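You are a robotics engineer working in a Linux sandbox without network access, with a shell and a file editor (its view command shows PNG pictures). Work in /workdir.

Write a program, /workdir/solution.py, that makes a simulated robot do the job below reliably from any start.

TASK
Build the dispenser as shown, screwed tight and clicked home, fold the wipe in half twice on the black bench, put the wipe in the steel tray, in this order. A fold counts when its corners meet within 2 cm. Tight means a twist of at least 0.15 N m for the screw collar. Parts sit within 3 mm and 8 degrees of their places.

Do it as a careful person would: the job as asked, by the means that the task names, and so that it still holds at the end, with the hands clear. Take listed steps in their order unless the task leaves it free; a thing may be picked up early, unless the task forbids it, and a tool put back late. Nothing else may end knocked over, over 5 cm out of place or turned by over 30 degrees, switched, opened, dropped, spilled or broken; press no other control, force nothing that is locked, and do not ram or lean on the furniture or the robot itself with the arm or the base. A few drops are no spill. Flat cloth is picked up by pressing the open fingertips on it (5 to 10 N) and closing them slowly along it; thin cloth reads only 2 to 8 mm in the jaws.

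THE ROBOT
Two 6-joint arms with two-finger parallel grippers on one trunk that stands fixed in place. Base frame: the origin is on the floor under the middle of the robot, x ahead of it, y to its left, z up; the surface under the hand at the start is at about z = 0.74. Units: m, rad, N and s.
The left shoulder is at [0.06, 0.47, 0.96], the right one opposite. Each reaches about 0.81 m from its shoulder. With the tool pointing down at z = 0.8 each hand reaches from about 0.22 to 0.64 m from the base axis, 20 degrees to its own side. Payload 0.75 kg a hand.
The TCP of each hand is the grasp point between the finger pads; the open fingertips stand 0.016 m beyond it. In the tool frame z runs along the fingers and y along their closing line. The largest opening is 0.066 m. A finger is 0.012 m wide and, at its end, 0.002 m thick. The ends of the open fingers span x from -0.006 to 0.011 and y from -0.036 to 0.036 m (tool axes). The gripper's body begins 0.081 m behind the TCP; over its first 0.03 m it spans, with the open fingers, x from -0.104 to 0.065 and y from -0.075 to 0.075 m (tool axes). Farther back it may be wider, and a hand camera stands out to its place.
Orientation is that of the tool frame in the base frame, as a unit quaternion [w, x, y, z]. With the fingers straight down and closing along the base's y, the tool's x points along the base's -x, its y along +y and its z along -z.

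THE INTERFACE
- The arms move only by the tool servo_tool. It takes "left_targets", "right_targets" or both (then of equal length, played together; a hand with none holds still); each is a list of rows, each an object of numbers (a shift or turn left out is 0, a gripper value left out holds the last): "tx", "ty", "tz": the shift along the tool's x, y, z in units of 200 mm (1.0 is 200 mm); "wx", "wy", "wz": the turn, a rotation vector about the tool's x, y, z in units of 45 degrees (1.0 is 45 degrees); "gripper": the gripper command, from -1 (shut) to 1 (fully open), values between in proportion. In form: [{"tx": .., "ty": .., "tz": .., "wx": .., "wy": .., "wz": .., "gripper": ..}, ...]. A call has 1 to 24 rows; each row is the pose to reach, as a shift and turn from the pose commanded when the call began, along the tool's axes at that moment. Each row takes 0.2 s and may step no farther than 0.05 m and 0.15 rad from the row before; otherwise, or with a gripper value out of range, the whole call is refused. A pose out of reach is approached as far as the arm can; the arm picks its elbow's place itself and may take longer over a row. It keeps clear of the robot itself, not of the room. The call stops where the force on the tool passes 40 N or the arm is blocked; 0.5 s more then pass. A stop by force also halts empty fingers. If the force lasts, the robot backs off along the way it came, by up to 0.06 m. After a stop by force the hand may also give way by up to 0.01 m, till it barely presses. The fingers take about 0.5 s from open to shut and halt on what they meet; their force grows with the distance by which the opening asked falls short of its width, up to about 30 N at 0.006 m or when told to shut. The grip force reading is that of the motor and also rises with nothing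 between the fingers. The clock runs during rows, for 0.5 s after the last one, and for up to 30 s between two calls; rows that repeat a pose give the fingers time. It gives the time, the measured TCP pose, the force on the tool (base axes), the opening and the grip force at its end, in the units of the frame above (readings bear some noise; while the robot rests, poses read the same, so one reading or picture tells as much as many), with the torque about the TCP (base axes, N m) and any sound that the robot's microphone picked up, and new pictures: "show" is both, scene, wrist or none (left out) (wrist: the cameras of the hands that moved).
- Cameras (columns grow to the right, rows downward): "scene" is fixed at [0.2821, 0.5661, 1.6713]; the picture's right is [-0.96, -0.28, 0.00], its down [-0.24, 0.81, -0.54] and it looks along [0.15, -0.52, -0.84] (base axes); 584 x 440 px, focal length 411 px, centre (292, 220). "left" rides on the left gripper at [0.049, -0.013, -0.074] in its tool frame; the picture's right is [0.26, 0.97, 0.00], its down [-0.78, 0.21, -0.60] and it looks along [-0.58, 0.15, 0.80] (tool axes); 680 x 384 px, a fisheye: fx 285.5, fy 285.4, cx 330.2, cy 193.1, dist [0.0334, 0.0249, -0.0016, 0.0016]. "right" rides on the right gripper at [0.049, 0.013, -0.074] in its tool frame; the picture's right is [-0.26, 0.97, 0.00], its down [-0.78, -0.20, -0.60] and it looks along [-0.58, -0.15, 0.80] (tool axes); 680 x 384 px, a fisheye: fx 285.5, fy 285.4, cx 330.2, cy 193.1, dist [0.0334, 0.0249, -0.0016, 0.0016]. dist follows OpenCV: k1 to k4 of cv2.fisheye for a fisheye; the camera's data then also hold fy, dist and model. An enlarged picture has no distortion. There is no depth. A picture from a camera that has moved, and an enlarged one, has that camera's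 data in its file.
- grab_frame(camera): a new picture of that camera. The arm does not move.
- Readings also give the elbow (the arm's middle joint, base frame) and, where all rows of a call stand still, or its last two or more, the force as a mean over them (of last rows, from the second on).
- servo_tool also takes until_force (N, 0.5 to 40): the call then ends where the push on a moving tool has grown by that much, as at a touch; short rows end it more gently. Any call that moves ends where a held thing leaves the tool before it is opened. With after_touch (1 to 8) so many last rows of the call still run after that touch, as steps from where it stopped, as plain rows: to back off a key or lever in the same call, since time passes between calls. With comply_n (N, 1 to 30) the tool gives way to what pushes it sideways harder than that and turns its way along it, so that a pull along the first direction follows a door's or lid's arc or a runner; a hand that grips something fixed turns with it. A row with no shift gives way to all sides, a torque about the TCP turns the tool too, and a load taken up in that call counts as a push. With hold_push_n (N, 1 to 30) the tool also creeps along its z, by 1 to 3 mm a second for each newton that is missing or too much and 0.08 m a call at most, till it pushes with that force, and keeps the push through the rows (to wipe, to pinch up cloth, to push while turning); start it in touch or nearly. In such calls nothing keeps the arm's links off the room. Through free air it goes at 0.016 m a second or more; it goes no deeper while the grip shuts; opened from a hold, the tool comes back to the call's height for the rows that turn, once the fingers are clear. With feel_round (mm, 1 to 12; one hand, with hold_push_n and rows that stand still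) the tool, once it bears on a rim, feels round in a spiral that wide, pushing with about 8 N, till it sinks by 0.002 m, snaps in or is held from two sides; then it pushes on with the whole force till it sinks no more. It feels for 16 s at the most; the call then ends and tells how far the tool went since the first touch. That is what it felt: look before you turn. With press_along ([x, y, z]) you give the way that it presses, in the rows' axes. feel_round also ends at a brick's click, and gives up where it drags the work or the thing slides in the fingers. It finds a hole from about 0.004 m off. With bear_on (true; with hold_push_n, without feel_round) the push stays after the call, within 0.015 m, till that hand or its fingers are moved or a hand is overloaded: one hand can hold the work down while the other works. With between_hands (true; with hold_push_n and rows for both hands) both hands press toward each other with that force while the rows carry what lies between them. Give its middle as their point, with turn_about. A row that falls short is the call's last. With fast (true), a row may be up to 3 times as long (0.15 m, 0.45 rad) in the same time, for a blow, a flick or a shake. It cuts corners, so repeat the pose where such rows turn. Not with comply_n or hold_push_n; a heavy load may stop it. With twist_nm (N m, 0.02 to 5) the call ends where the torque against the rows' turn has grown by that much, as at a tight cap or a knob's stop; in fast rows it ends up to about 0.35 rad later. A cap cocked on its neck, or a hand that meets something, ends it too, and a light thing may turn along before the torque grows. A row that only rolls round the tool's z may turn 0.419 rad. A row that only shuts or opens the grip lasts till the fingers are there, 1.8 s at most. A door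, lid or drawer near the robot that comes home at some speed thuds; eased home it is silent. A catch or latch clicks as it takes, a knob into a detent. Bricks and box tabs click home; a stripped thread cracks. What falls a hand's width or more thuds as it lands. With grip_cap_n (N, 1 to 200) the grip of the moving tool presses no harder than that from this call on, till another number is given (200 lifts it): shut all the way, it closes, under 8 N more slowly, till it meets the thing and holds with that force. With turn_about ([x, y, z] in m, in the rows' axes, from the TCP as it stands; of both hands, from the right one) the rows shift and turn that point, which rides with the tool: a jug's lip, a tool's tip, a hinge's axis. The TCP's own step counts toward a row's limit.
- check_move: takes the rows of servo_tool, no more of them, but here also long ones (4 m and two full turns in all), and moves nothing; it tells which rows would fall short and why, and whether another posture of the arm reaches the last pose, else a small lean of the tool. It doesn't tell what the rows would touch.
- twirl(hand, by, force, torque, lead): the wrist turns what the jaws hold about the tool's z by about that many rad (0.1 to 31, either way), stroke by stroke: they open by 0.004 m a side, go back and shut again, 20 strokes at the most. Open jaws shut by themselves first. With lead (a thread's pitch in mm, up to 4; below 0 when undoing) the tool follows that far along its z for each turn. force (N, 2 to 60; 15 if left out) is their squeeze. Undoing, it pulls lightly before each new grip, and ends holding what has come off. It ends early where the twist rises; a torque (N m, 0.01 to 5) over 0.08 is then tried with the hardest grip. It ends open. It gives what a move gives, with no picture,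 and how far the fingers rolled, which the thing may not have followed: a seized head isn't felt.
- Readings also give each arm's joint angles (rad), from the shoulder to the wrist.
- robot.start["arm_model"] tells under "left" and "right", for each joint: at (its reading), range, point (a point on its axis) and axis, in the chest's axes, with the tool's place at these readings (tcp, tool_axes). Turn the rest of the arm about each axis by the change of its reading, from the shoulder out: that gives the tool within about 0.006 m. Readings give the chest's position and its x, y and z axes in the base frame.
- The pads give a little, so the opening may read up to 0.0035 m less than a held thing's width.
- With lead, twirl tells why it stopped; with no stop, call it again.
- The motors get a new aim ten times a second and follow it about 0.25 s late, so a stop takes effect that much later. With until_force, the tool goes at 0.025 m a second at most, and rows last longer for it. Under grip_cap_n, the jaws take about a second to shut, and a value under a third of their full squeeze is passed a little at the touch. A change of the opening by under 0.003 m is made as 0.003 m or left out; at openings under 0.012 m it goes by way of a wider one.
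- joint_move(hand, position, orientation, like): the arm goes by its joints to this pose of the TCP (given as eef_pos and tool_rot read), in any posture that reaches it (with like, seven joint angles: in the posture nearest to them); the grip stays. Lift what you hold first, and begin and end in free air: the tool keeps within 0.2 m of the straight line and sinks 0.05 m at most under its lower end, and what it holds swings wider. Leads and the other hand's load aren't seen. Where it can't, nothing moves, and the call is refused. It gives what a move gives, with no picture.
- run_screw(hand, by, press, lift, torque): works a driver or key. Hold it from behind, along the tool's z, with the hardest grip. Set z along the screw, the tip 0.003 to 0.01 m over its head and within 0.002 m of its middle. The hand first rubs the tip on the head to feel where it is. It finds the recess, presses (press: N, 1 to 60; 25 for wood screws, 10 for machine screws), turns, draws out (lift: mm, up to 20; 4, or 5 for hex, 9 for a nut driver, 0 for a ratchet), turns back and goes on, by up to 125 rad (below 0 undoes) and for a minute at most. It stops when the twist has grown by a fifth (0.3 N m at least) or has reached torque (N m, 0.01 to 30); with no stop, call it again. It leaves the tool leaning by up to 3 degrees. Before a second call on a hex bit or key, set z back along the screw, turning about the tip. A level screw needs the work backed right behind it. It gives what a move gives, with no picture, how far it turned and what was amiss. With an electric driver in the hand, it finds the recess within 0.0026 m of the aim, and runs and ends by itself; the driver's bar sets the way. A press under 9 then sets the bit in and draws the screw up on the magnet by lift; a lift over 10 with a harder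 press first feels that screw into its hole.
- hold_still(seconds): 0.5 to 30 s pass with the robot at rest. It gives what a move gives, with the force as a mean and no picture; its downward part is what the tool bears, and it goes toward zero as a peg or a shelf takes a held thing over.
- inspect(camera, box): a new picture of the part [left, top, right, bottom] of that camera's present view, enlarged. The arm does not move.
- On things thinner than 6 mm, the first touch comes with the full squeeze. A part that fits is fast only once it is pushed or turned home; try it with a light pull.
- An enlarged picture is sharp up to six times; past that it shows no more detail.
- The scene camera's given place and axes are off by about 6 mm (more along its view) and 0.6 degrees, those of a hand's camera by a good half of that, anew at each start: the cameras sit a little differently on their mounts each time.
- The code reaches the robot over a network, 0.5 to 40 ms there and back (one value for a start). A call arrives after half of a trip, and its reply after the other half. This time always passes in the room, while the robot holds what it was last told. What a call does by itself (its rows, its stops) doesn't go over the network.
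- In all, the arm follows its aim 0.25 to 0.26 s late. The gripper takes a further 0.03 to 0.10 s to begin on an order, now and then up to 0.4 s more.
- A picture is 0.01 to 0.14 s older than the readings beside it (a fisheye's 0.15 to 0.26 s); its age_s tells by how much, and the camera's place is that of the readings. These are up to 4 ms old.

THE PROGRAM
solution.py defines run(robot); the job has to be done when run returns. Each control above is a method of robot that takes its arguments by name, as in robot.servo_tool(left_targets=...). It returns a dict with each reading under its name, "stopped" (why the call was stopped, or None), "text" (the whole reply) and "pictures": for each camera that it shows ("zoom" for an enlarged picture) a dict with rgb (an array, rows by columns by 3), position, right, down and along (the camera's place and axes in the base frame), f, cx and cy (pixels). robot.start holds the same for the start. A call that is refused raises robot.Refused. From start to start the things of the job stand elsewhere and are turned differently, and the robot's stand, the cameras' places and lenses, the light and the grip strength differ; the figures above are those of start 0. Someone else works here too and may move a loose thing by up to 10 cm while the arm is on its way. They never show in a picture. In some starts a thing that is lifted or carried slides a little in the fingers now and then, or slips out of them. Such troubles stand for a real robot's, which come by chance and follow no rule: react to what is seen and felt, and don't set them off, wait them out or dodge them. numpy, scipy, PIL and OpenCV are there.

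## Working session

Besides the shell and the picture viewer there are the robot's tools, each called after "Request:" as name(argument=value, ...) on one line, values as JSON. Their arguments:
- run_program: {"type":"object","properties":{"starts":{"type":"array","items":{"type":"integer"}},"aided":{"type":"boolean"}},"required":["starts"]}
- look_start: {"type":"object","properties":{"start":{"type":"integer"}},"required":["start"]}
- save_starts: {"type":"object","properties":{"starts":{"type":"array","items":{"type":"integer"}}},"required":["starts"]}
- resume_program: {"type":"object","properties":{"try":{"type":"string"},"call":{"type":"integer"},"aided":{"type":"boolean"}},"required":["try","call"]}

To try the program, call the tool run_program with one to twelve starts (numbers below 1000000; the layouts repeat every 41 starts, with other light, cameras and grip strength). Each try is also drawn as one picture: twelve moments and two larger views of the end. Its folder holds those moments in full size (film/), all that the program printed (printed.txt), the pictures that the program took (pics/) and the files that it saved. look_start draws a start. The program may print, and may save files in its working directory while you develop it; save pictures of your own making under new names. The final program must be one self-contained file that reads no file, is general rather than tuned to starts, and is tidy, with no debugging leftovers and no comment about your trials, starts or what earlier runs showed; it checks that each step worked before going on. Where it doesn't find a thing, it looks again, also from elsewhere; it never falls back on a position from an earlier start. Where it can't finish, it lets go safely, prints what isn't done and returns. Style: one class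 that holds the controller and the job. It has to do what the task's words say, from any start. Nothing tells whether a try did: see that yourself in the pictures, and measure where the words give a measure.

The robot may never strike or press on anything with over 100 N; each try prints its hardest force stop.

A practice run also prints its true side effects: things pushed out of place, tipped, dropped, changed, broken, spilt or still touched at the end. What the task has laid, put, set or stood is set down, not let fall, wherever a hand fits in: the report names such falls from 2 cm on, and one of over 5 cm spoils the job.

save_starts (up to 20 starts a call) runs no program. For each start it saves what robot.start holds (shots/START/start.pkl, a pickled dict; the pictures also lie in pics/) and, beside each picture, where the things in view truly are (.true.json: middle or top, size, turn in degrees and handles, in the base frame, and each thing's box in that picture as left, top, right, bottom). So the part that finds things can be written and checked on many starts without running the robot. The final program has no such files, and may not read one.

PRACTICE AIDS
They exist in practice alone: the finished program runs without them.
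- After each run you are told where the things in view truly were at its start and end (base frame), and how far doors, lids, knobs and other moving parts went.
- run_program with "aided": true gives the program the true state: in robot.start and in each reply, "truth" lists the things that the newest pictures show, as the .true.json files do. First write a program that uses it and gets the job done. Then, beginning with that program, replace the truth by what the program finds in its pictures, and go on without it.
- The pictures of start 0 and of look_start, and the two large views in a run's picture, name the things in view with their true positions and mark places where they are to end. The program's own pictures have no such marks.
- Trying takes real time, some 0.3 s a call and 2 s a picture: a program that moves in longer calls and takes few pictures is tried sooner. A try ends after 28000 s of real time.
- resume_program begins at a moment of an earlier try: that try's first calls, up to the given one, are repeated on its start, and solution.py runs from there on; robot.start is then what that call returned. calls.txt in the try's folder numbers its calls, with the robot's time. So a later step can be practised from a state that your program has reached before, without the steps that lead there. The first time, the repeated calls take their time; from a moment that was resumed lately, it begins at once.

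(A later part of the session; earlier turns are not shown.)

```bash
cd /workdir && cat src/20_arm.py src/30_vision.py
```

```text
    # ------------------------------------------------------------------ kinematics

    def describe_arm(self, name):
        """Geometry, friction estimate and calibration of one arm."""
        start = self.robot.start
        model = start['arm_model'][name]
        used = [0, 1, 3, 4, 5, 6]
        at = np.array(model['at'])[used]
        axes = np.array(model['axis'])[used]
        _, shoulder, elbow, _, wrist, _ = np.array(model['point'])[used]
        upper, fore, hand = elbow - shoulder, wrist - elbow, np.array(model['tcp']) - wrist
        arm = Record(
            name=name, shoulder=shoulder + start['chest position'], lengths=norm([upper, fore, hand]),
            crook=np.arctan2(upper[:2] @ unit((wrist - shoulder)[:2]), upper[2]) - at[1],
            signs=np.sign([axes[0, 2], 1, 1, axes[3] @ fore, 1, axes[5] @ hand]),
            limits=np.array(model['range'])[used],
            sag=np.array([0, -0.009, -0.004, 0, 0, 0]),                     # middle of each joint's dead band
            play=np.array([0.0065, 0.012, 0.009, 0.003, 0.0025, 0.0055]),   # half of its width
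            unsure=False,                                                   # the robot has changed its own aim
            errors=np.zeros(len(ARM_ERRORS)), held=None, rested=True,
            balance=self.white_balance(start['pictures'][name]['rgb']))
        self.note_readings(arm, start)
        arm.command = arm.q + arm.sag
        arm.mount = inverse(self.forward(arm, arm.q)) @ self.given_pose(start['pictures'][name])
        arm.lens = self.make_view(arm, start['pictures'][name])
        return arm

    @staticmethod
    def forward(arm, q):
        """Tool pose at these joint angles."""
        upper, fore, hand = arm.lengths
        a, b = q[1] + arm.crook, q[1] + q[2]
        waist = turn(Z * q[0])
        R = waist @ turn(Y * b) @ turn(Z * q[3]) @ turn(Y * q[4]) @ turn(Z * q[5])
        wrist = waist @ [upper * np.sin(a) + fore * np.sin(b), 0, upper * np.cos(a) + fore * np.cos(b)]
        return pose(arm.shoulder + wrist + hand * R[:, 2], R)

    @staticmethod
    def backward(arm, T):
        """Joint angles (elbow up, wrist bent down) for a tool pose; the arm is stretched if it is too far."""
        upper, fore, hand = arm.lengths
        wrist = T[:3, 3] - hand * T[:3, 2] - arm.shoulder
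        reach = min(norm(wrist), upper + fore - 1e-6)
        zenith = np.arctan2(norm(wrist[:2]), wrist[2])
        a = zenith - np.arccos((upper ** 2 + reach ** 2 - fore ** 2) / (2 * upper * reach))
        b = zenith + np.arccos((fore ** 2 + reach ** 2 - upper ** 2) / (2 * fore * reach))
        W = (turn(Z * azimuth(wrist)) @ turn(Y * b)).T @ T[:3, :3]
        return np.array([azimuth(wrist), a - arm.crook, b - a + arm.crook, np.arctan2(W[1, 2], W[0, 2]),
                         np.arccos(np.clip(W[2, 2], -1, 1)), np.arctan2(W[2, 1], -W[2, 0])])

    def tool(self, arm, q=None, errors=None):
        """Where the tool truly is at these (or the present) joint readings."""
        q = arm.q if q is None else q
        errors = arm.errors if errors is None else errors
        return shifted(self.forward(arm, q + errors[:6]), errors[6:9])

    def joints(self, arm, T):
        """The joint readings at which the tool truly has this pose."""
        return self.backward(arm, shifted(T, -arm.errors[6:9])) - arm.errors[:6]

    def strain(self, arm, T):
        """How awkward a pose is for the arm: 0 is easy, 1 or more is not to be used."""
        q = self.joints(arm, T)
        bend = q[2] - arm.crook
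        room = np.minimum(q - arm.limits[:, 0], arm.limits[:, 1] - q)
        room[2] = 1.0
        return max(0.0, (0.85 - bend) / 0.4, (bend - 2.2) / 0.35, (0.7 - q[4]) / 0.52, (0.4 - room.min()) / 0.33)

    # ------------------------------------------------------------------ motion

    def note_readings(self, arm, reply):
        w, x, y, z = reply[arm.name + '_tool_rot']
        arm.q = self.backward(arm, pose(reply[arm.name + '_eef_pos'], Rotation.from_quat([x, y, z, w]).as_matrix()))
        arm.posture = list(reply[arm.name + '_joint angles'])
        arm.width = reply[arm.name + '_grip_width']
        arm.force = np.array(reply.get(arm.name + '_mean force', reply[arm.name + '_contact_force']))
        arm.torque = np.array(reply[arm.name + '_ft_torque'])

    def call(self, control, **arguments):
        """Use one of the robot's controls and note what it reads afterwards."""
        reply = getattr(self.robot, control)(**arguments)
        self.sounds += str(reply.get('heard') or '')
        for arm in self.arms:
            self.note_readings(arm, reply)
        return reply

    def drive(self, moves, free=True, relax=False, steady=False, **options):
        """Play joint paths of equal length, given as (arm, joint rows, openings or None).

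        Each joint is aimed past its target by its dead band; with steady, the way of the whole path counts for
        that. In free air what is left over teaches the band. With relax the aim ends in the middle of the band,
        where the joint doesn't creep.
        """
        plans, pushes = [], []
        for arm, path, openings in moves:
            way = np.vstack([arm.q, path])
            index, span = np.arange(1, len(way)), len(way) if steady else 2
            ahead = way[np.minimum(index + span, len(path))] - way[np.maximum(index - span - 1, 0)]
            push = np.clip(ahead / 0.0015, -1, 1) ** 3
            aims = way[1:] + arm.sag + arm.play * push
            plans.append((arm, np.vstack([aims, aims[-1], way[-1] + arm.sag]) if relax else aims, openings))
            pushes.append(push[-1])
        reply = self.play(plans, **options)
        for (arm, path, _), push in zip(moves, pushes):
            if free and not arm.unsure:
                miss = np.clip(path[-1] - arm.q, -0.015, 0.015) * (np.abs(push) > 0.9)
                arm.sag += 0.5 * miss
                arm.play = np.clip(arm.play + 0.12 * miss * push, 0.001, 0.02)
        return reply

    def play(self, plans, **options):
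        """Send the motors these aims, given as (arm, joint rows, openings or None), leading in to the first."""
        jumps = [offset(self.forward(arm, arm.command), self.forward(arm, aims[0])) for arm, aims, _ in plans]
        lead = np.linspace(0, 1, int(max(max(norm(j[:3]) / 0.04, norm(j[3:]) / 0.13) for j in jumps)) + 2)[1:-1, None]
        plans = [(arm, np.vstack([arm.command + lead * (aims[0] - arm.command), aims]), openings)
                 for arm, aims, openings in plans]
        for first in range(0, len(plans[0][1]), 24):
            targets = {}
            for arm, aims, openings in plans:
                origin = inverse(self.forward(arm, arm.command))
                rows = targets[arm.name + '_targets'] = []
                for i, aim in enumerate(aims[first:first + 24], first):
                    step = origin @ self.forward(arm, aim)
                    values = np.r_[step[:3, 3] / 0.2, turn_vector(step[:3, :3]) / (np.pi / 4)]
                    rows.append(dict(zip(ROW_KEYS, values.tolist())))
                    if openings is not None:
                        rows[-1]['gripper'] = self.grip_value(np.take(openings, i, mode='clip'))
            reply = self.call('servo_tool', **targets, **options)
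            for arm, aims, _ in plans:
                arm.command, arm.rested = aims[first:first + 24][-1].copy(), False
                if reply['stopped'] or 'hold_push_n' in options or 'out of reach' in reply['text']:
                    arm.command, arm.unsure = arm.q + arm.sag, True
            if reply['stopped']:
                break
        for arm, _, _ in plans:
            self.check_grip(arm, reply)
        return reply

    @staticmethod
    def grip_value(opening):
        return float(np.clip(2 * opening / OPENING - 1, -1, 1))

    def anchor(self, arm):
        """In free air, give the motors an aim that is known again."""
        if arm.unsure:
            aim = arm.q + arm.sag
            T = self.forward(arm, aim)
            x, y, z, w = Rotation.from_matrix(T[:3, :3]).as_quat().tolist()
            self.call('joint_move', hand=arm.name, position=T[:3, 3].tolist(), orientation=[w, x, y, z], like=arm.posture)
            self.note('anchor', aim - arm.sag - arm.q)  # dev
            arm.command, arm.unsure, arm.rested = aim, False, False

    def line(self, arm, goal, start=None, speed=0.034, rows=None):
        """Joint rows along the straight line to a pose, easing off at the end; speed is the longest step."""
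        start = self.tool(arm) if start is None else start
        first, last = self.joints(arm, start), self.joints(arm, goal)

        def between(s):
            return pose(start[:3, 3] + s * (goal - start)[:3, 3], self.tool(arm, first + s * (last - first))[:3, :3])

        shares = np.linspace(0, 1, 13)
        poses = [between(s) for s in shares]
        effort = np.cumsum([0] + [max(norm((b - a)[:3, 3]) / speed, angle_between(a, b) / 0.105, 1e-6)
                                  for a, b in zip(poses, poses[1:])])
        steps = self.eased(rows or effort[-1]) * effort[-1]
        return np.array([self.joints(arm, between(s)) for s in np.interp(steps, effort, shares)])

    @staticmethod
    def eased(length):
        """Fractions of a way that is so many full steps long, with short first and last steps."""
        steps = np.r_[0.6, np.ones(max(0, int(np.ceil(length - 1.4)))), 0.6, 0.2]
        return np.cumsum(steps) / steps.sum()

    def move(self, arm, goal, opening=None, speed=0.034, **options):
        return self.drive([(arm, self.line(arm, goal, speed=speed), opening)], **options)

    def nudge(self, arm, point, shift):
        """Shift a point of the tool a little by three joints alone; friction keeps the others just where they are."""
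        here, joints = self.tool(arm), np.eye(6)[[1, 3, 4]]
        effect = np.array([offset(here, self.tool(arm, arm.q + 1e-3 * joint), point)[:3] for joint in joints]) * 1e3
        change = np.linalg.solve(effect @ effect.T + 4e-4 * np.eye(3), effect @ shift) @ joints
        shares = np.linspace(0, 1, int(norm(shift) / 0.003) + 2)[1:]
        return self.drive([(arm, arm.q + np.outer(shares, change), None)], free=False, relax=True, steady=True)

    def settle(self, arm, goal, point, tolerance=0.0005):
        """Bring a point of the tool, which is near its place, right there."""
        for _ in range(5):
            miss = apply(goal, point) - apply(self.tool(arm), point)
            self.note('settle', miss)  # dev
            if norm(miss[:2]) < tolerance and abs(miss[2]) < 0.0018:
                break
            if norm(miss[:2]) < 0.0035:
                self.nudge(arm, point, miss * [1, 1, abs(miss[2]) > 0.0012])
            else:
                self.move(arm, goal, speed=0.015, relax=True)

    def jaws(self, arm, opening, **options):
        """Open or shut the jaws where the hand stands."""
        rows = [{'gripper': self.grip_value(opening)}] * 2
        return self.call('servo_tool', **{arm.name + '_targets': rows}, **options)

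    def loading(self, arm, point, force=0.0, twist=0.0):
        """How far to aim each joint ahead for a point of the tool to bear straight down and to twist clockwise."""
        here = self.tool(arm)
        effect = np.array([offset(here, self.tool(arm, arm.q - nudge), point) for nudge in 1e-4 * np.eye(6)]) * 1e4
        return (force * effect[:, 2] + twist * effect[:, 5]) / STIFFNESS

    def press(self, arm, point, force, twist=0.0):
        """Load what the tool touches or holds."""
        shares = np.r_[np.linspace(0, 1, int(force / 3) + 2)[1:], 1]
        path = arm.q + np.outer(shares, self.loading(arm, point, force, twist))
        return self.drive([(arm, path, None)], free=False, steady=True)

    def ease(self, arm):
        """Let the arm stand without pushing."""
        return self.drive([(arm, [arm.q], None)], free=False)

    # ------------------------------------------------------------------ cameras

    def make_view(self, arm, picture):
        """A hand camera's picture with the readings that belong to it."""
        q = self.backward(arm, self.given_pose(picture) @ inverse(arm.mount))
        return Record(arm=arm, q=q, width=arm.width, rgb=picture['rgb'] * arm.balance, dist=picture.get('dist'),
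                      focal=np.array([picture['f'], picture.get('fy', picture['f'])]),
                      centre=np.array([picture['cx'], picture['cy']]) - 0.5, pose=self.camera(arm, q))

    def look(self, arm, points=None):
        """A picture from the resting hand, enlarged round these points if any are given."""
        if not arm.rested:
            self.call('hold_still', seconds=0.5)
            arm.rested = True
        if points is None:
            return self.make_view(arm, self.robot.grab_frame(camera=arm.name)['pictures'][arm.name])
        whole = self.imagine(arm, self.tool(arm))
        limit = np.array(whole.rgb.shape[1::-1])
        pixels = np.clip(self.project(whole, points), 0, limit)
        half = np.clip(np.ptp(pixels, axis=0).max() / 2 + 18, 56, limit[1] / 2)
        middle = np.clip((pixels.min(0) + pixels.max(0)) / 2, half, limit - half)
        reply = self.robot.inspect(camera=arm.name, box=np.r_[middle - half, middle + half].round().tolist())
        return self.make_view(arm, reply['pictures']['zoom'])

    def imagine(self, arm, T):
        """The geometry of the view that the hand would have at this pose."""
        q = self.joints(arm, T)
        return Record(**{**vars(arm.lens), 'q': q, 'width': arm.width, 'pose': self.camera(arm, q)})

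    @staticmethod
    def white_balance(rgb):
        """Gains that take the colour cast out of a picture of mostly grey things."""
        pixels = rgb[(rgb.min(2) > 35) & (rgb.max(2) < 160)].astype(np.float32)
        return 1 / np.median(pixels / pixels.mean(1, keepdims=True), axis=0)

    def camera(self, arm, q=None, errors=None):
        """Where the hand's camera truly is."""
        errors = arm.errors if errors is None else errors
        return self.tool(arm, q, errors) @ turned(shifted(arm.mount, errors[9:12]), errors[12:15])

    @staticmethod
    def project(view, points):
        p = apply(inverse(view.pose), points)
        if view.dist is None:
            return p[..., :2] / np.maximum(p[..., 2:], 1e-6) * view.focal + view.centre
        angle = np.arctan2(norm(p[..., :2]), p[..., 2])
        bent = angle * np.polyval([*view.dist[::-1], 1.0], angle ** 2)
        return unit(p[..., :2]) * bent[..., None] * view.focal + view.centre

    @staticmethod
    def rays(view, pixels):
        """Directions (base axes) in which these pixels look."""
        p = (np.asarray(pixels, float) - view.centre) / view.focal
        if view.dist is None:
            angle = np.arctan(norm(p))
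        else:
            table = np.linspace(0, 1.5, 600)
            angle = np.interp(norm(p), table * np.polyval([*view.dist[::-1], 1.0], table ** 2), table)
        local = np.concatenate([unit(p) * np.sin(angle)[..., None], np.cos(angle)[..., None]], axis=-1)
        return local @ view.pose[:3, :3].T

    def on_plane(self, view, pixels, height):
        rays, eye = self.rays(view, pixels), view.pose[:3, 3]
        return eye + rays * ((height - eye[2]) / np.minimum(rays[..., 2:], -0.02))

    def in_sight(self, view, points, margin=3):
        """Which points lie in the picture and not behind the hand's own fingers."""
        pixels = self.project(view, points)
        rows, columns = view.rgb.shape[:2]
        seen = np.all((pixels > margin) & (pixels < np.array([columns, rows]) - 1 - margin), axis=-1)
        seen &= unit(points - view.pose[:3, 3]) @ view.pose[:3, 2] > np.cos(1.08)
        to_tool = inverse(self.tool(view.arm, view.q))
        local, eye = apply(to_tool, points), apply(to_tool, view.pose[:3, 3])
        for side in (1, -1):
            for planes in FINGER_FACES:
                mirror, gap = np.array([1, side, 1]), Y * view.width / 2
                seen &= ~pierces(planes, local * mirror - gap, eye * mirror - gap, skin=-0.001)
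        return seen

    @staticmethod
    def tint(rgb, hue):
        """How strongly (0 to 1) pixels have a hue, given as (degrees, tolerance)."""
        hsv = cv2.cvtColor(np.asarray(rgb, np.float32), cv2.COLOR_RGB2HSV)
        near = np.clip(2 - np.abs(wrap(hsv[..., 0] - hue[0], 360)) / hue[1] * 1.5, 0, 1)
        return near * hsv[..., 1] * hsv[..., 2] / (hsv[..., 2] + 15)

    # ------------------------------------------------------------------ fitting shapes to pictures

    def edges(self, view, form, T, others=(), count=130):
        """Visible edge points of a shape, their tangents (both in its frame), and which of them outline it."""
        eye = apply(inverse(T), view.pose[:3, 3])
        axes = turn(swing(Z, unit(form.middle - eye)))
        spacing = 2 * np.pi * form.size / count
        pieces = []
        for body in form.bodies:
            flat = (body - eye) @ axes
            hull = cv2.convexHull((flat[:, :2] / flat[:, 2:] * 1000).astype(np.float32), returnPoints=False)[:, 0]
            pieces.append(resample(body[hull], spacing))
        pieces += [resample(line, spacing) for line in form.lines + form.sunk]
        source = np.concatenate([np.full(len(points), i) for i, (points, _) in enumerate(pieces)])
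        points, tangents = (np.vstack(each) for each in zip(*pieces))
        seen, outline = np.ones(len(points), bool), source < len(form.bodies)
        for i, planes in enumerate(form.faces):
            seen &= ~pierces(planes, points, eye)
            outline &= (source == i) | ~pierces(planes, points, eye, skin=-0.0003, behind=1.0)
        if form.sunk:
            height, radius = form.mouth
            through = points + (eye - points) * ((height - points[:, 2]) / (eye[2] - points[:, 2]))[:, None]
            sunk = source >= len(form.bodies) + len(form.lines)
            seen[sunk] = (norm(through[sunk, :2]) < radius) & (eye[2] > height)
        placed = apply(T, points)
        seen &= self.in_sight(view, placed)
        for other, place in others:
            local = inverse(place)
            for planes in other.faces:
                seen &= ~pierces(planes, apply(local, placed), apply(local, view.pose[:3, 3]))
        return Record(points=points[seen], tangents=tangents[seen], outline=outline[seen], source=source[seen])

    def edge_pixels(self, view, edges, T):
        """Where edge points fall in the picture, and their normals, which point outward on the outline."""
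        pixels = self.project(view, apply(T, edges.points))
        along = unit(self.project(view, apply(T, edges.points + edges.tangents * 1e-4)) - pixels)
        return pixels, np.c_[along[:, 1], -along[:, 0]]

    def search(self, view, form, guesses, reach, others=()):
        """Slide each guessed pose over the picture, by up to reach; give the one that meets the edges best."""
        eye = view.pose[:3, 3]
        scale = view.focal[0] / norm(apply(guesses[0], form.middle) - eye)
        shrink = min(1.0, 1 / (scale * max(0.0005, reach / 30)))
        small = cv2.resize(view.rgb, None, fx=shrink, fy=shrink, interpolation=cv2.INTER_AREA)
        small = cv2.GaussianBlur(small, (0, 0), 0.7)
        span = int(np.ceil(reach * scale * shrink))
        fields = self.edge_directions(small)
        if form.hue:
            tint = self.tint(small, form.hue)
            slope = np.dstack([cv2.Sobel(tint, -1, 1, 0), cv2.Sobel(tint, -1, 0, 1)]) / 8
            fields = np.dstack([fields, -slope / (norm(slope)[..., None] + 0.04)])
        fields = np.pad(fields, ((span + 1, span + 1), (span + 1, span + 1), (0, 0)))
        best = (-np.inf, guesses[0])
        for T in guesses:
            edges = self.edges(view, form, T, others, count=80)
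            if len(edges.points) < 12:
                continue
            pixels, normals = self.edge_pixels(view, edges, T)
            weights = np.c_[normals[:, 0] ** 2 - normals[:, 1] ** 2, 2 * normals[:, 0] * normals[:, 1]]
            if form.hue:
                weights = np.c_[weights * ~edges.outline[:, None], 2 * normals * edges.outline[:, None]]
            total = np.zeros((2 * span + 1, 2 * span + 1), np.float32)
            for (u, v), weight in zip(np.round((pixels + 0.5) * shrink + 0.5).astype(int), weights.astype(np.float32)):
                total += fields[v:v + 2 * span + 1, u:u + 2 * span + 1] @ weight
            score = total.max() / (len(pixels) + 10)
            if score > best[0]:
                v, u = np.unravel_index(total.argmax(), total.shape)
                middle = apply(T, form.middle)
                ray = self.rays(view, self.project(view, middle) + (np.array([u, v]) - span) / shrink)
                best = (score, shifted(T, eye + ray * norm(middle - eye) - middle))
        return best[1]

    @staticmethod
    def edge_directions(image, contrast=3.0):
        """Edge strength (0 to 1) times the cosine and sine of twice the edge normal's angle."""
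        gx, gy = cv2.Sobel(image, -1, 1, 0) / 8, cv2.Sobel(image, -1, 0, 1) / 8
        field = np.dstack([(gx * gx - gy * gy).mean(2), (2 * gx * gy).mean(2)])
        return field / (norm(field)[..., None] + contrast ** 2)

    def find_edges(self, view, form, edges, pixels, normals, window):
        """For each edge point: how far along its normal (pixels) the picture shows an edge, and how clearly."""
        if not hasattr(view, 'smooth'):
            view.smooth = cv2.GaussianBlur(view.rgb, (0, 0), 1.0 if view.dist is None else 0.6)
        offsets = np.arange(-np.ceil(window) - 1.5, np.ceil(window) + 1.6, 0.5)
        colours = 0
        for aside in (-1.5, 0, 1.5):
            grid = (pixels + aside * normals[:, ::-1] * [1, -1])[:, None] + offsets[:, None] * normals[:, None]
            colours += cv2.remap(view.smooth, grid.astype(np.float32), None, cv2.INTER_LINEAR,
                                 borderMode=cv2.BORDER_REPLICATE) / 3
        slope = norm(colours[:, 2:] - colours[:, :-2]) / np.sqrt(3)
        clear = slope / (slope + 3.0)
        if form.hue:
            tint = self.tint(colours, form.hue)
            fall = ndimage.maximum_filter1d(np.maximum(tint[:, :-2] - tint[:, 2:], 0), 3, axis=1)
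            clear = np.where(edges.outline[:, None], fall / (fall + 0.04), clear)
        before, here, after = slope[:, :-2], slope[:, 1:-1], slope[:, 2:]
        clear = clear[:, 1:-1] * ((here >= before) & (here > after))
        offsets = offsets[2:-2]
        pick = np.arange(len(pixels)), (clear * np.exp(-0.5 * (offsets / window) ** 2)).argmax(1)
        curve = np.minimum(before[pick] - 2 * here[pick] + after[pick], -1e-6)
        return offsets[pick[1]] + 0.5 * np.clip((before[pick] - after[pick]) / (2 * curve), -0.5, 0.5), clear[pick]

    def fit(self, views, form, guess, spread, start=None, axes=np.eye(3), others=()):
        """Refine a pose on the edges in the views.

        spread holds the guess's standard deviations along and about the given axes. The result tells which
        share of the shape's visible edges the pictures bear out.
        """
        T = guess if start is None else start
        both = np.kron(np.eye(2), axes)
        prior = both @ np.diag(1 / np.square(spread)) @ both.T
        for slack in (0.002, 0.0015, 0.001, 0.0007, 0.0005, 0.0004):
            middle = apply(T, form.middle)
            effects, misses, clears, windows = [], [], [], []
            for view in views:
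                edges = self.edges(view, form, T, others)
                if len(edges.points) < 12:
                    continue
                pixels, normals = self.edge_pixels(view, edges, T)
                window = max(1.5, slack * view.focal[0] / norm(middle - view.pose[:3, 3]))
                miss, clear = self.find_edges(view, form, edges, pixels, normals, window)
                points = apply(T, edges.points)
                pull = np.array([((self.project(view, points + axis * 1e-4) - pixels) * normals).sum(1) * 1e4
                                 for axis in (X, Y, Z)]).T
                effects.append(np.c_[pull, np.cross(points - middle, pull)])
                misses.append(miss), clears.append(clear), windows.append(np.full(len(miss), window))
            if not effects:
                return Record(pose=T, support=0.0, count=0)
            effect, miss, clear, window = map(np.concatenate, (effects, misses, clears, windows))
            drift = np.r_[middle - apply(guess, form.middle), turn_vector(T[:3, :3] @ guess[:3, :3].T)]
            step = np.zeros(6)
            for softness in (1.0, 0.5, 0.3, 0.2):
                weight = 0.3 * clear ** 2 / (1 + ((miss - effect @ step) / np.maximum(window * softness, 0.5)) ** 2) ** 2
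                step = np.linalg.solve(effect.T @ (effect * weight[:, None]) + prior,
                                       effect.T @ (weight * miss) - prior @ drift)
            T = shifted(turned(T, step[3:], middle), step[:3])
        borne = (clear > 0.3) & (np.abs(miss - effect @ step) < np.maximum(0.8, window * 0.6))
        return Record(pose=T, support=borne.mean(), count=len(miss), firmness=effect.T @ (effect * weight[:, None]),
                      pull=effect.T @ (weight * (miss - effect @ step)))
```

```bash
cd /workdir && cat src/40_survey.py src/50_plan.py
```

```text
    # ------------------------------------------------------------------ finding things

    def chart(self, view, origin, cell, counts, height):
        """The picture laid onto a level grid (rows along x), and how well each cell is seen; counts divide by 4."""
        coarse = np.moveaxis(np.mgrid[:counts[0] // 4, :counts[1] // 4], 0, 2) * 4 + 1.5
        points = np.dstack([origin + coarse * cell, np.full(coarse.shape[:2], height)])
        seen = self.in_sight(view, points.reshape(-1, 3)).reshape(points.shape[:2])
        weight = seen * np.clip(3 * unit(view.pose[:3, 3] - points)[..., 2] - 1.2, 0, 1)
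        table = cv2.resize(np.dstack([self.project(view, points), seen, weight]).astype(np.float32), None, fx=4, fy=4)
        image = cv2.remap(view.rgb, table[..., :2].copy(), None, cv2.INTER_LINEAR, borderMode=cv2.BORDER_REPLICATE)
        return image, table[..., 3] * (table[..., 2] > 0.7)

    def slopes(self, views, form, origin, cell, counts, height):
        """Mean over the views of the direction in which the shape's colour, or the brightness, falls off."""
        total, weights = 0, 0.4 * (len(views) > 1) + 1e-3
        width = form.blur / cell
        for view in views:
            image, weight = self.chart(view, origin, cell, counts, height)
            field = self.tint(image, form.hue) if form.hue else 0.6 * np.log(image.mean(2) + 20)
            seen = (weight > 0).astype(np.float32)
            field = cv2.GaussianBlur(field * seen, (0, 0), width) / (cv2.GaussianBlur(seen, (0, 0), width) + 1e-6)
            slope = -np.dstack(np.gradient(field)) * width * 2.5
            total += slope * (weight / (norm(slope) + 0.15))[..., None]
            weights += weight[..., None]
        return (total / weights).astype(np.float32)

    def candidates(self, form, views, centre, reach, yaws=None, count=1):
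        """The likeliest resting poses of a shape within reach (along x and y) of a centre, each with its score."""
        cell = max(0.0015, form.blur / 1.3)
        counts = 4 * np.ceil((np.broadcast_to(reach, 2) + 1.3 * form.size) / (2 * cell)).astype(int)
        origin = np.asarray(centre)[:2] - (counts - 1) * cell / 2
        if yaws is None:
            yaws = np.arange(0, 2 * np.pi / form.sides, 3 * cell / form.size) if form.sides else [0.0]
        fields = {height: self.slopes(views, form, origin, cell, counts, BENCH + height)
                  for height in {loop[0, 2] for loop, _ in form.marks}}
        half = int(max(norm(loop[:, :2]).max() for loop, _ in form.marks) / cell) + 2
        samples = [(*resample(loop, cell / 2), sign) for loop, sign in form.marks]
        scores = []
        for yaw in yaws:
            kernels = {height: np.zeros((2 * half + 1, 2 * half + 1, 2), np.float32) for height in fields}
            for (loop, _), (points, tangents, sign) in zip(form.marks, samples):
                R = turn(Z * yaw)[:2]
                cells = np.round(points @ R.T / cell).astype(int) + half
                np.add.at(kernels[loop[0, 2]], tuple(cells.T), sign * np.cross(tangents, Z) @ R.T)
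            scores.append(sum(cv2.filter2D(fields[height][..., i], -1, kernel[..., i], borderType=cv2.BORDER_CONSTANT)
                              for height, kernel in kernels.items() for i in (0, 1)))
        best = np.max(scores, axis=0) / sum(len(points) for points, _, _ in samples)
        peaks = np.argwhere(best == ndimage.maximum_filter(best, half))
        peaks = peaks[np.all(np.abs(peaks - (counts - 1) / 2) * cell <= reach, axis=1)]
        found = []
        for i, k in sorted(peaks, key=lambda peak: -best[tuple(peak)])[:count]:
            yaw = yaws[np.argmax([score[i, k] for score in scores])]
            found.append(Record(score=best[i, k], pose=pose([*origin + [i * cell, k * cell], BENCH], turn(Z * yaw)) @ form.rest))
        return found

    # ------------------------------------------------------------------ calibration

    def set_place(self, name, T, form=None, spread=(1, 1, 0.0003, 0.002, 0.002, 1)):
        """Take a thing to stand at a new place, known so well beforehand."""
        self.places[name] = Record(form=form or FORMS[name], pose=T, guess=T, spread=np.array(spread, float))
        return self.places[name]

    def others(self, *names):
        """Shapes and poses of the things that may hide the named ones."""
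        return [(place.form, place.pose) for name, place in self.places.items() if name not in names + ('wipe',)]

    def note_sighting(self, view, place, T, firmness, pull=np.zeros(6)):
        """Keep the pose at which a view shows a thing, and how firmly it shows that, in the camera's frame."""
        axes = np.kron(np.eye(2), view.pose[:3, :3])
        loosen = np.linalg.inv(np.eye(6) + firmness * np.square([0.0004] * 3 + [0.01] * 3))
        self.sightings.append(Record(arm=view.arm, q=view.q, place=place, pose=inverse(view.pose) @ T,
                                     firmness=axes.T @ loosen @ firmness @ axes, pull=axes.T @ loosen @ pull))

    def note_bearing(self, view, place, T):
        ray = unit(apply(T, place.form.middle) - view.pose[:3, 3])
        self.note_sighting(view, place, T, np.pad(np.eye(3) - np.outer(ray, ray), (0, 3)) / place.form.blur ** 2)

    def calibrate(self, leniencies=(4, 3)):
        """Adjust the arms' errors and the things' places till all sightings agree as well as they can."""
        places = list({id(sighting.place): sighting.place for sighting in self.sightings}.values())
        n = len(ARM_ERRORS)
        slots = {id(arm): np.arange(n) + n * i for i, arm in enumerate(self.arms)}
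        slots.update({id(place): np.arange(6) + 2 * n + 6 * i for i, place in enumerate(places)})
        for leniency in leniencies:
            prior = 1 / np.concatenate([ARM_ERRORS] * 2 + [place.spread for place in places]) ** 2
            matrix = np.diag(prior)
            vector = -prior * np.concatenate([arm.errors for arm in self.arms]
                                             + [offset(place.guess, place.pose, place.form.middle) for place in places])
            cameras = {}
            for sighting in self.sightings:
                arm, place = sighting.arm, sighting.place
                if id(sighting.q) not in cameras:
                    camera = self.camera(arm, sighting.q)
                    nudged = [self.camera(arm, sighting.q, arm.errors + nudge) for nudge in 1e-4 * np.eye(n)]
                    cameras[id(sighting.q)] = camera, 1e4 * np.array([offset(camera, T) for T in nudged])
                camera, sway = cameras[id(sighting.q)]
                lever = apply(place.pose, place.form.middle) - camera[:3, 3]
                moved = np.c_[sway[:, :3] + np.cross(sway[:, 3:], lever), sway[:, 3:]]
                effect = np.kron(np.eye(2), camera[:3, :3].T) @ np.c_[-moved.T, np.eye(6)]
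                miss = offset(sighting.pose, inverse(camera) @ place.pose, place.form.middle)
                sighting.misfit = np.sqrt(abs(miss @ sighting.firmness @ miss))
                weight = 1 / (1 + (sighting.misfit / leniency) ** 2)
                index = np.r_[slots[id(arm)], slots[id(place)]]
                matrix[np.ix_(index, index)] += weight * effect.T @ sighting.firmness @ effect
                vector[index] += weight * effect.T @ (sighting.pull - sighting.firmness @ miss)
            step = np.linalg.solve(matrix, vector)
            for arm in self.arms:
                arm.errors += step[slots[id(arm)]]
            for place in places:
                shift, rotation = step[slots[id(place)]].reshape(2, 3)
                place.pose = shifted(turned(place.pose, rotation, apply(place.pose, place.form.middle)), shift)

    def recalibrate(self, views, leniencies):
        self.calibrate(leniencies)
        for view in views:
            view.pose = self.camera(view.arm, view.q)

    def rough_calibration(self, views):
        """Calibrate on what stands out in single pictures: the coloured parts and the wipe's corners."""
        for name in ('bottle', 'collar', 'sleeve', 'cover'):
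            hits = [(view, hit) for view in views if view.arm is self.left
                    for hit in self.candidates(FORMS[name], [view], *PARTS_AREA) if hit.score > 0.5]
            groups = [[(view, hit) for view, hit in hits if norm((hit.pose - one.pose)[:3, 3]) < 0.06] for _, one in hits]
            group = max(groups, key=lambda members: sum(hit.score for _, hit in members), default=[])
            if len(group) > 1:
                place = self.set_place(name, pose(group[0][1].pose[:3, 3]))
                for view, hit in group:
                    self.note_bearing(view, place, pose(hit.pose[:3, 3]))
        wipe = self.candidates(FORMS['wipe'], [view for view in views if view.arm is self.right], *WIPE_AREA)[0]
        for i in range(4):
            guess = wipe.pose @ turned(pose((-0.152, -0.152, 0)), Z * i * np.pi / 2, np.zeros(3))
            place = self.set_place(f'corner {i}', guess, FORMS['corner'])
            for view in views:
                for hit in self.candidates(place.form, [view], guess[:3, 3], 0.05, azimuth(guess[:, 0]) + np.arange(-2, 3) * 0.12):
                    if hit.score > 0.45:
                        self.note_bearing(view, place, hit.pose)
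        self.recalibrate(views, (30, 10, 4, 2, 2))

    def locate(self, name, views, area):
        """Find a thing at rest in the area; tells whether the views bear it out."""
        form = FORMS[name]
        spread = (0.01, 0.01, 0.002, 0.03, 0.03, 0.1) if name == 'pump' else (0.01, 0.01, 0.0003, 0.002, 0.002, 0.1)
        others = self.others(name)
        best = Record(merit=0.75, pose=None)
        for hit in self.candidates(form, views, *area, count=4):
            middle = apply(hit.pose, form.middle)
            if 2 * hit.score + 0.9 > best.merit and not any(depth_in(other, T, middle) > -0.004 for other, T in others):
                fit = self.fit(views, form, hit.pose, spread, others=others)
                merit = 2 * hit.score + fit.support * fit.count / (fit.count + 60)
                if merit > best.merit:
                    best = Record(merit=merit, guess=hit.pose, pose=fit.pose)
        if best.pose is not None:
            self.set_place(name, best.guess, spread=(1, 1, *spread[2:5], 1)).pose = best.pose
        self.note('locate', name, best.merit, best.pose is not None and best.pose[:3, 3])  # dev
        return best.pose is not None

    def fine_calibration(self, views):
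        """Calibrate on the edges of all that has been located."""
        self.sightings = []
        for view in views:
            for name, place in self.places.items():
                if name not in ('leaflet', 'tray') and self.in_sight(view, apply(place.pose, [place.form.middle]))[0]:
                    fit = self.fit([view], place.form, place.pose, [0.003] * 3 + [0.01] * 3, others=self.others(name))
                    if fit.support > 0.55 and fit.count > 30:
                        self.note_sighting(view, place, fit.pose, 0.1 * fit.firmness, 0.1 * fit.pull)
        self.recalibrate(views, (8, 4, 3))

    def tour(self, arm, stations):
        """Pictures from a number of stations over the bench."""
        views = []
        for *position, yaw, lean, toward in stations:
            self.travel(arm, pose(position, downward(yaw, lean, toward)), OPENING)
            views.append(self.look(arm))
        return views

    def survey(self):
        """Calibrate both arms and find everything on the bench."""
        left, right = self.arms
        self.park(right)
        near = self.tour(left, STATIONS['left'])
        self.park(left)
        far = self.tour(right, STATIONS['right'])
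        self.park(right)
        self.interpret(near, far)

    def interpret(self, near, far):
        self.rough_calibration(near + far)
        self.locate('leaflet', near + far, LEAFLET_AREA)
        for group in (('bottle', 'collar', 'sleeve', 'cover'), ('stand', 'nest', 'dish', 'pump')):
            for name in group:
                self.places.pop(name, None)
                self.locate(name, near, PARTS_AREA)
            self.fine_calibration(near + far)
        self.locate('tray', far, TRAY_AREA)
        self.ground = faces(np.array([place.pose[:2, 3] for name, place in self.places.items() if name in (*STEPS, 'nest', 'stand')]))

    def park(self, arm):
        self.travel(arm, pose((0.35, arm.shoulder[1], 0.98), downward(0)), OPENING)

    # ------------------------------------------------------------------ keeping clear

    def obstacles(self, *spared):
        """Points on all that stands on the bench, but for the named things."""
        return np.vstack([ROBOT_STAND] + [apply(T, form.skin) for form, T in self.others(*spared) if form.bodies])

    def clearance(self, arm, T, opening, cloud, held=None):
        """Least room between the points and the arm at this pose, with what it holds; the palm keeps 8 mm more."""
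        local = apply(inverse(T), cloud)
        local = local[norm(local + Z * 0.07) < 0.21]
        beside = local[norm(local + Z * 0.03) < 0.11]
        beside[:, 1] = np.abs(beside[:, 1]) - opening / 2
        tests = [(planes, local, 0.008) for planes in PALM_FACES] + [(planes, beside, 0) for planes in FINGER_FACES]
        rooms = [(points @ planes[:, :3].T + planes[:, 3]).max(1).min() - more for planes, points, more in tests if len(points)]
        if held and len(local):
            inside, corners = apply(inverse(held.pose), local), held.form.corners
            rooms.append(np.maximum(corners.min(0) - inside, inside - corners.max(0)).max(1).min())
            rooms.append(apply(T @ held.pose, corners)[:, 2].min() - BENCH)
        q = self.joints(arm, T)
        forearm = -heading(q[0]) * np.sin(q[1] + q[2]) - Z * np.cos(q[1] + q[2])
        high = cloud[cloud[:, 2] > BENCH + 0.06] - apply(T, -Z * arm.lengths[2])
        rooms.append(norm(high - np.outer(np.clip(high @ forearm, 0, arm.lengths[1]), forearm)).min() - 0.045)
        return min(0.04, apply(T, np.vstack(PALM))[:, 2].min() - BENCH - 0.006, *rooms)

    def travel(self, arm, goal, opening=None):
        """Go to a pose in free air, over what stands in the way."""
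        self.anchor(arm)
        start, cloud = self.tool(arm), self.obstacles()
        width = arm.width if opening is None else max(arm.width, opening)
        wanted = min(0.02, *[self.clearance(arm, T, width, cloud, arm.held) - 0.003 for T in (start, goal)])
        top = max(start[2, 3], goal[2, 3])
        detours = [[]] + [[shifted(T, Z * (top + rise - T[2, 3]) - X * back * (T[0, 3] > 0.45)) for T in (start, goal)]
                          for rise, back in ((0, 0), (0.04, 0), (0.08, 0), (0.04, 0.06), (0.12, 0), (0.12, 0.08))]
        best = (-np.inf, None)
        for detour in detours:
            stops = [start] + [T for T in detour if min(norm((T - end)[:3, 3]) for end in (start, goal)) > 0.004] + [goal]
            path = np.vstack([self.line(arm, b, a) for a, b in zip(stops, stops[1:])])
            poses = [self.tool(arm, q) for q in path]
            room = min(self.clearance(arm, T, width, cloud, arm.held) - 0.05 * max(0, self.strain(arm, T) - 1.2) for T in poses)
            if room > best[0]:
                best = (room, path)
            if room >= wanted:
                break
        return self.drive([(arm, best[1], opening)], relax=True)

    def effort(self, arm, T, opening, cloud, rise):
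        """Cost of coming down to a pose from so far above it; infinite if the arm can't or would hit something."""
        above = shifted(T, Z * rise)
        strain = max(self.strain(arm, T), self.strain(arm, above))
        if strain >= 1:
            return np.inf
        room = min(self.clearance(arm, shifted(T, Z * up), opening, cloud) for up in (0, 0.012, rise))
        return np.inf if room < 0.0005 else 2 * strain ** 2 + 0.005 / room

    # ------------------------------------------------------------------ choosing grasps

    @staticmethod
    def grasp(height, roll, pitch):
        """The tool's pose in a part's frame: across its diameter at a height, pitched away from its axis."""
        R = turn(Z * roll) @ turn(Y * pitch) @ downward(0)
        return pose(Z * height - R @ PAD, R)

    @staticmethod
    def off_bench(T, opening):
        """The pose, raised if the fingertips would come too near the bench."""
        tips = apply(T, block((-1, 9), (-500 * opening - 2, 500 * opening + 2), (16,)))
        return shifted(T, Z * max(0, BENCH + 0.003 - tips[:, 2].min()))

    def plan_transfer(self, arm, name, grip, source, targets, rise, upright):
        """The best way to take a part from its pose to one of the target poses, or None.

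        upright tells how much it matters that the tool stays near the part's axis.
        """
        height, span = grip
        opening, cloud = min(OPENING, span + 0.015), self.obstacles(name)
        level = azimuth(source[2, :3]) if abs(source[2, 2]) < 0.98 else azimuth(source[:3, :3].T @ (source[:3, 3] - arm.shoulder))
        options = []
        for pitch in np.radians(np.arange(-150, 151, 10)):
            end_on = 0.8 * np.exp(-((pitch - 0.5) / 0.22) ** 2)     # seen along its axis, a part's tilt doesn't show
            for roll in level + np.arange(24) * np.pi / 12:
                T = self.off_bench(source @ self.grasp(height, roll, pitch), opening)
                if T[2, 2] < -0.6 and self.strain(arm, T) < 1:
                    twist = abs(self.joints(arm, T)[5] - arm.q[5])
                    cost = upright * pitch ** 2 + end_on + np.arccos(-T[2, 2]) ** 2 + 3 * T[2, 1] ** 2 + 0.04 * twist
                    options.append((cost, roll, pitch, T))
        best, ends = Record(cost=np.inf), {}
        for cost, roll, pitch, T in sorted(options, key=lambda option: option[0]):
            if cost < best.cost:
                cost += self.effort(arm, T, opening, cloud, 0.05)
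            if cost >= best.cost:
                continue
            key = (roll if name == 'bottle' else 0.0, pitch)
            if key not in ends:
                poses = [target @ self.grasp(height, *key) for target in targets]
                ends[key] = [(self.effort(arm, end, opening, cloud, rise), end) for end in poses if end[2, 2] < -0.3]
            for effort, end in ends[key]:
                total = cost + effort + 0.04 * np.abs(self.joints(arm, end) - self.joints(arm, T))[3:].sum()
                if total < best.cost:
                    best = Record(cost=total, start=T, end=end, pitch=pitch, point=Z * height, span=span, opening=opening)
        return best if best.cost < np.inf else None
```

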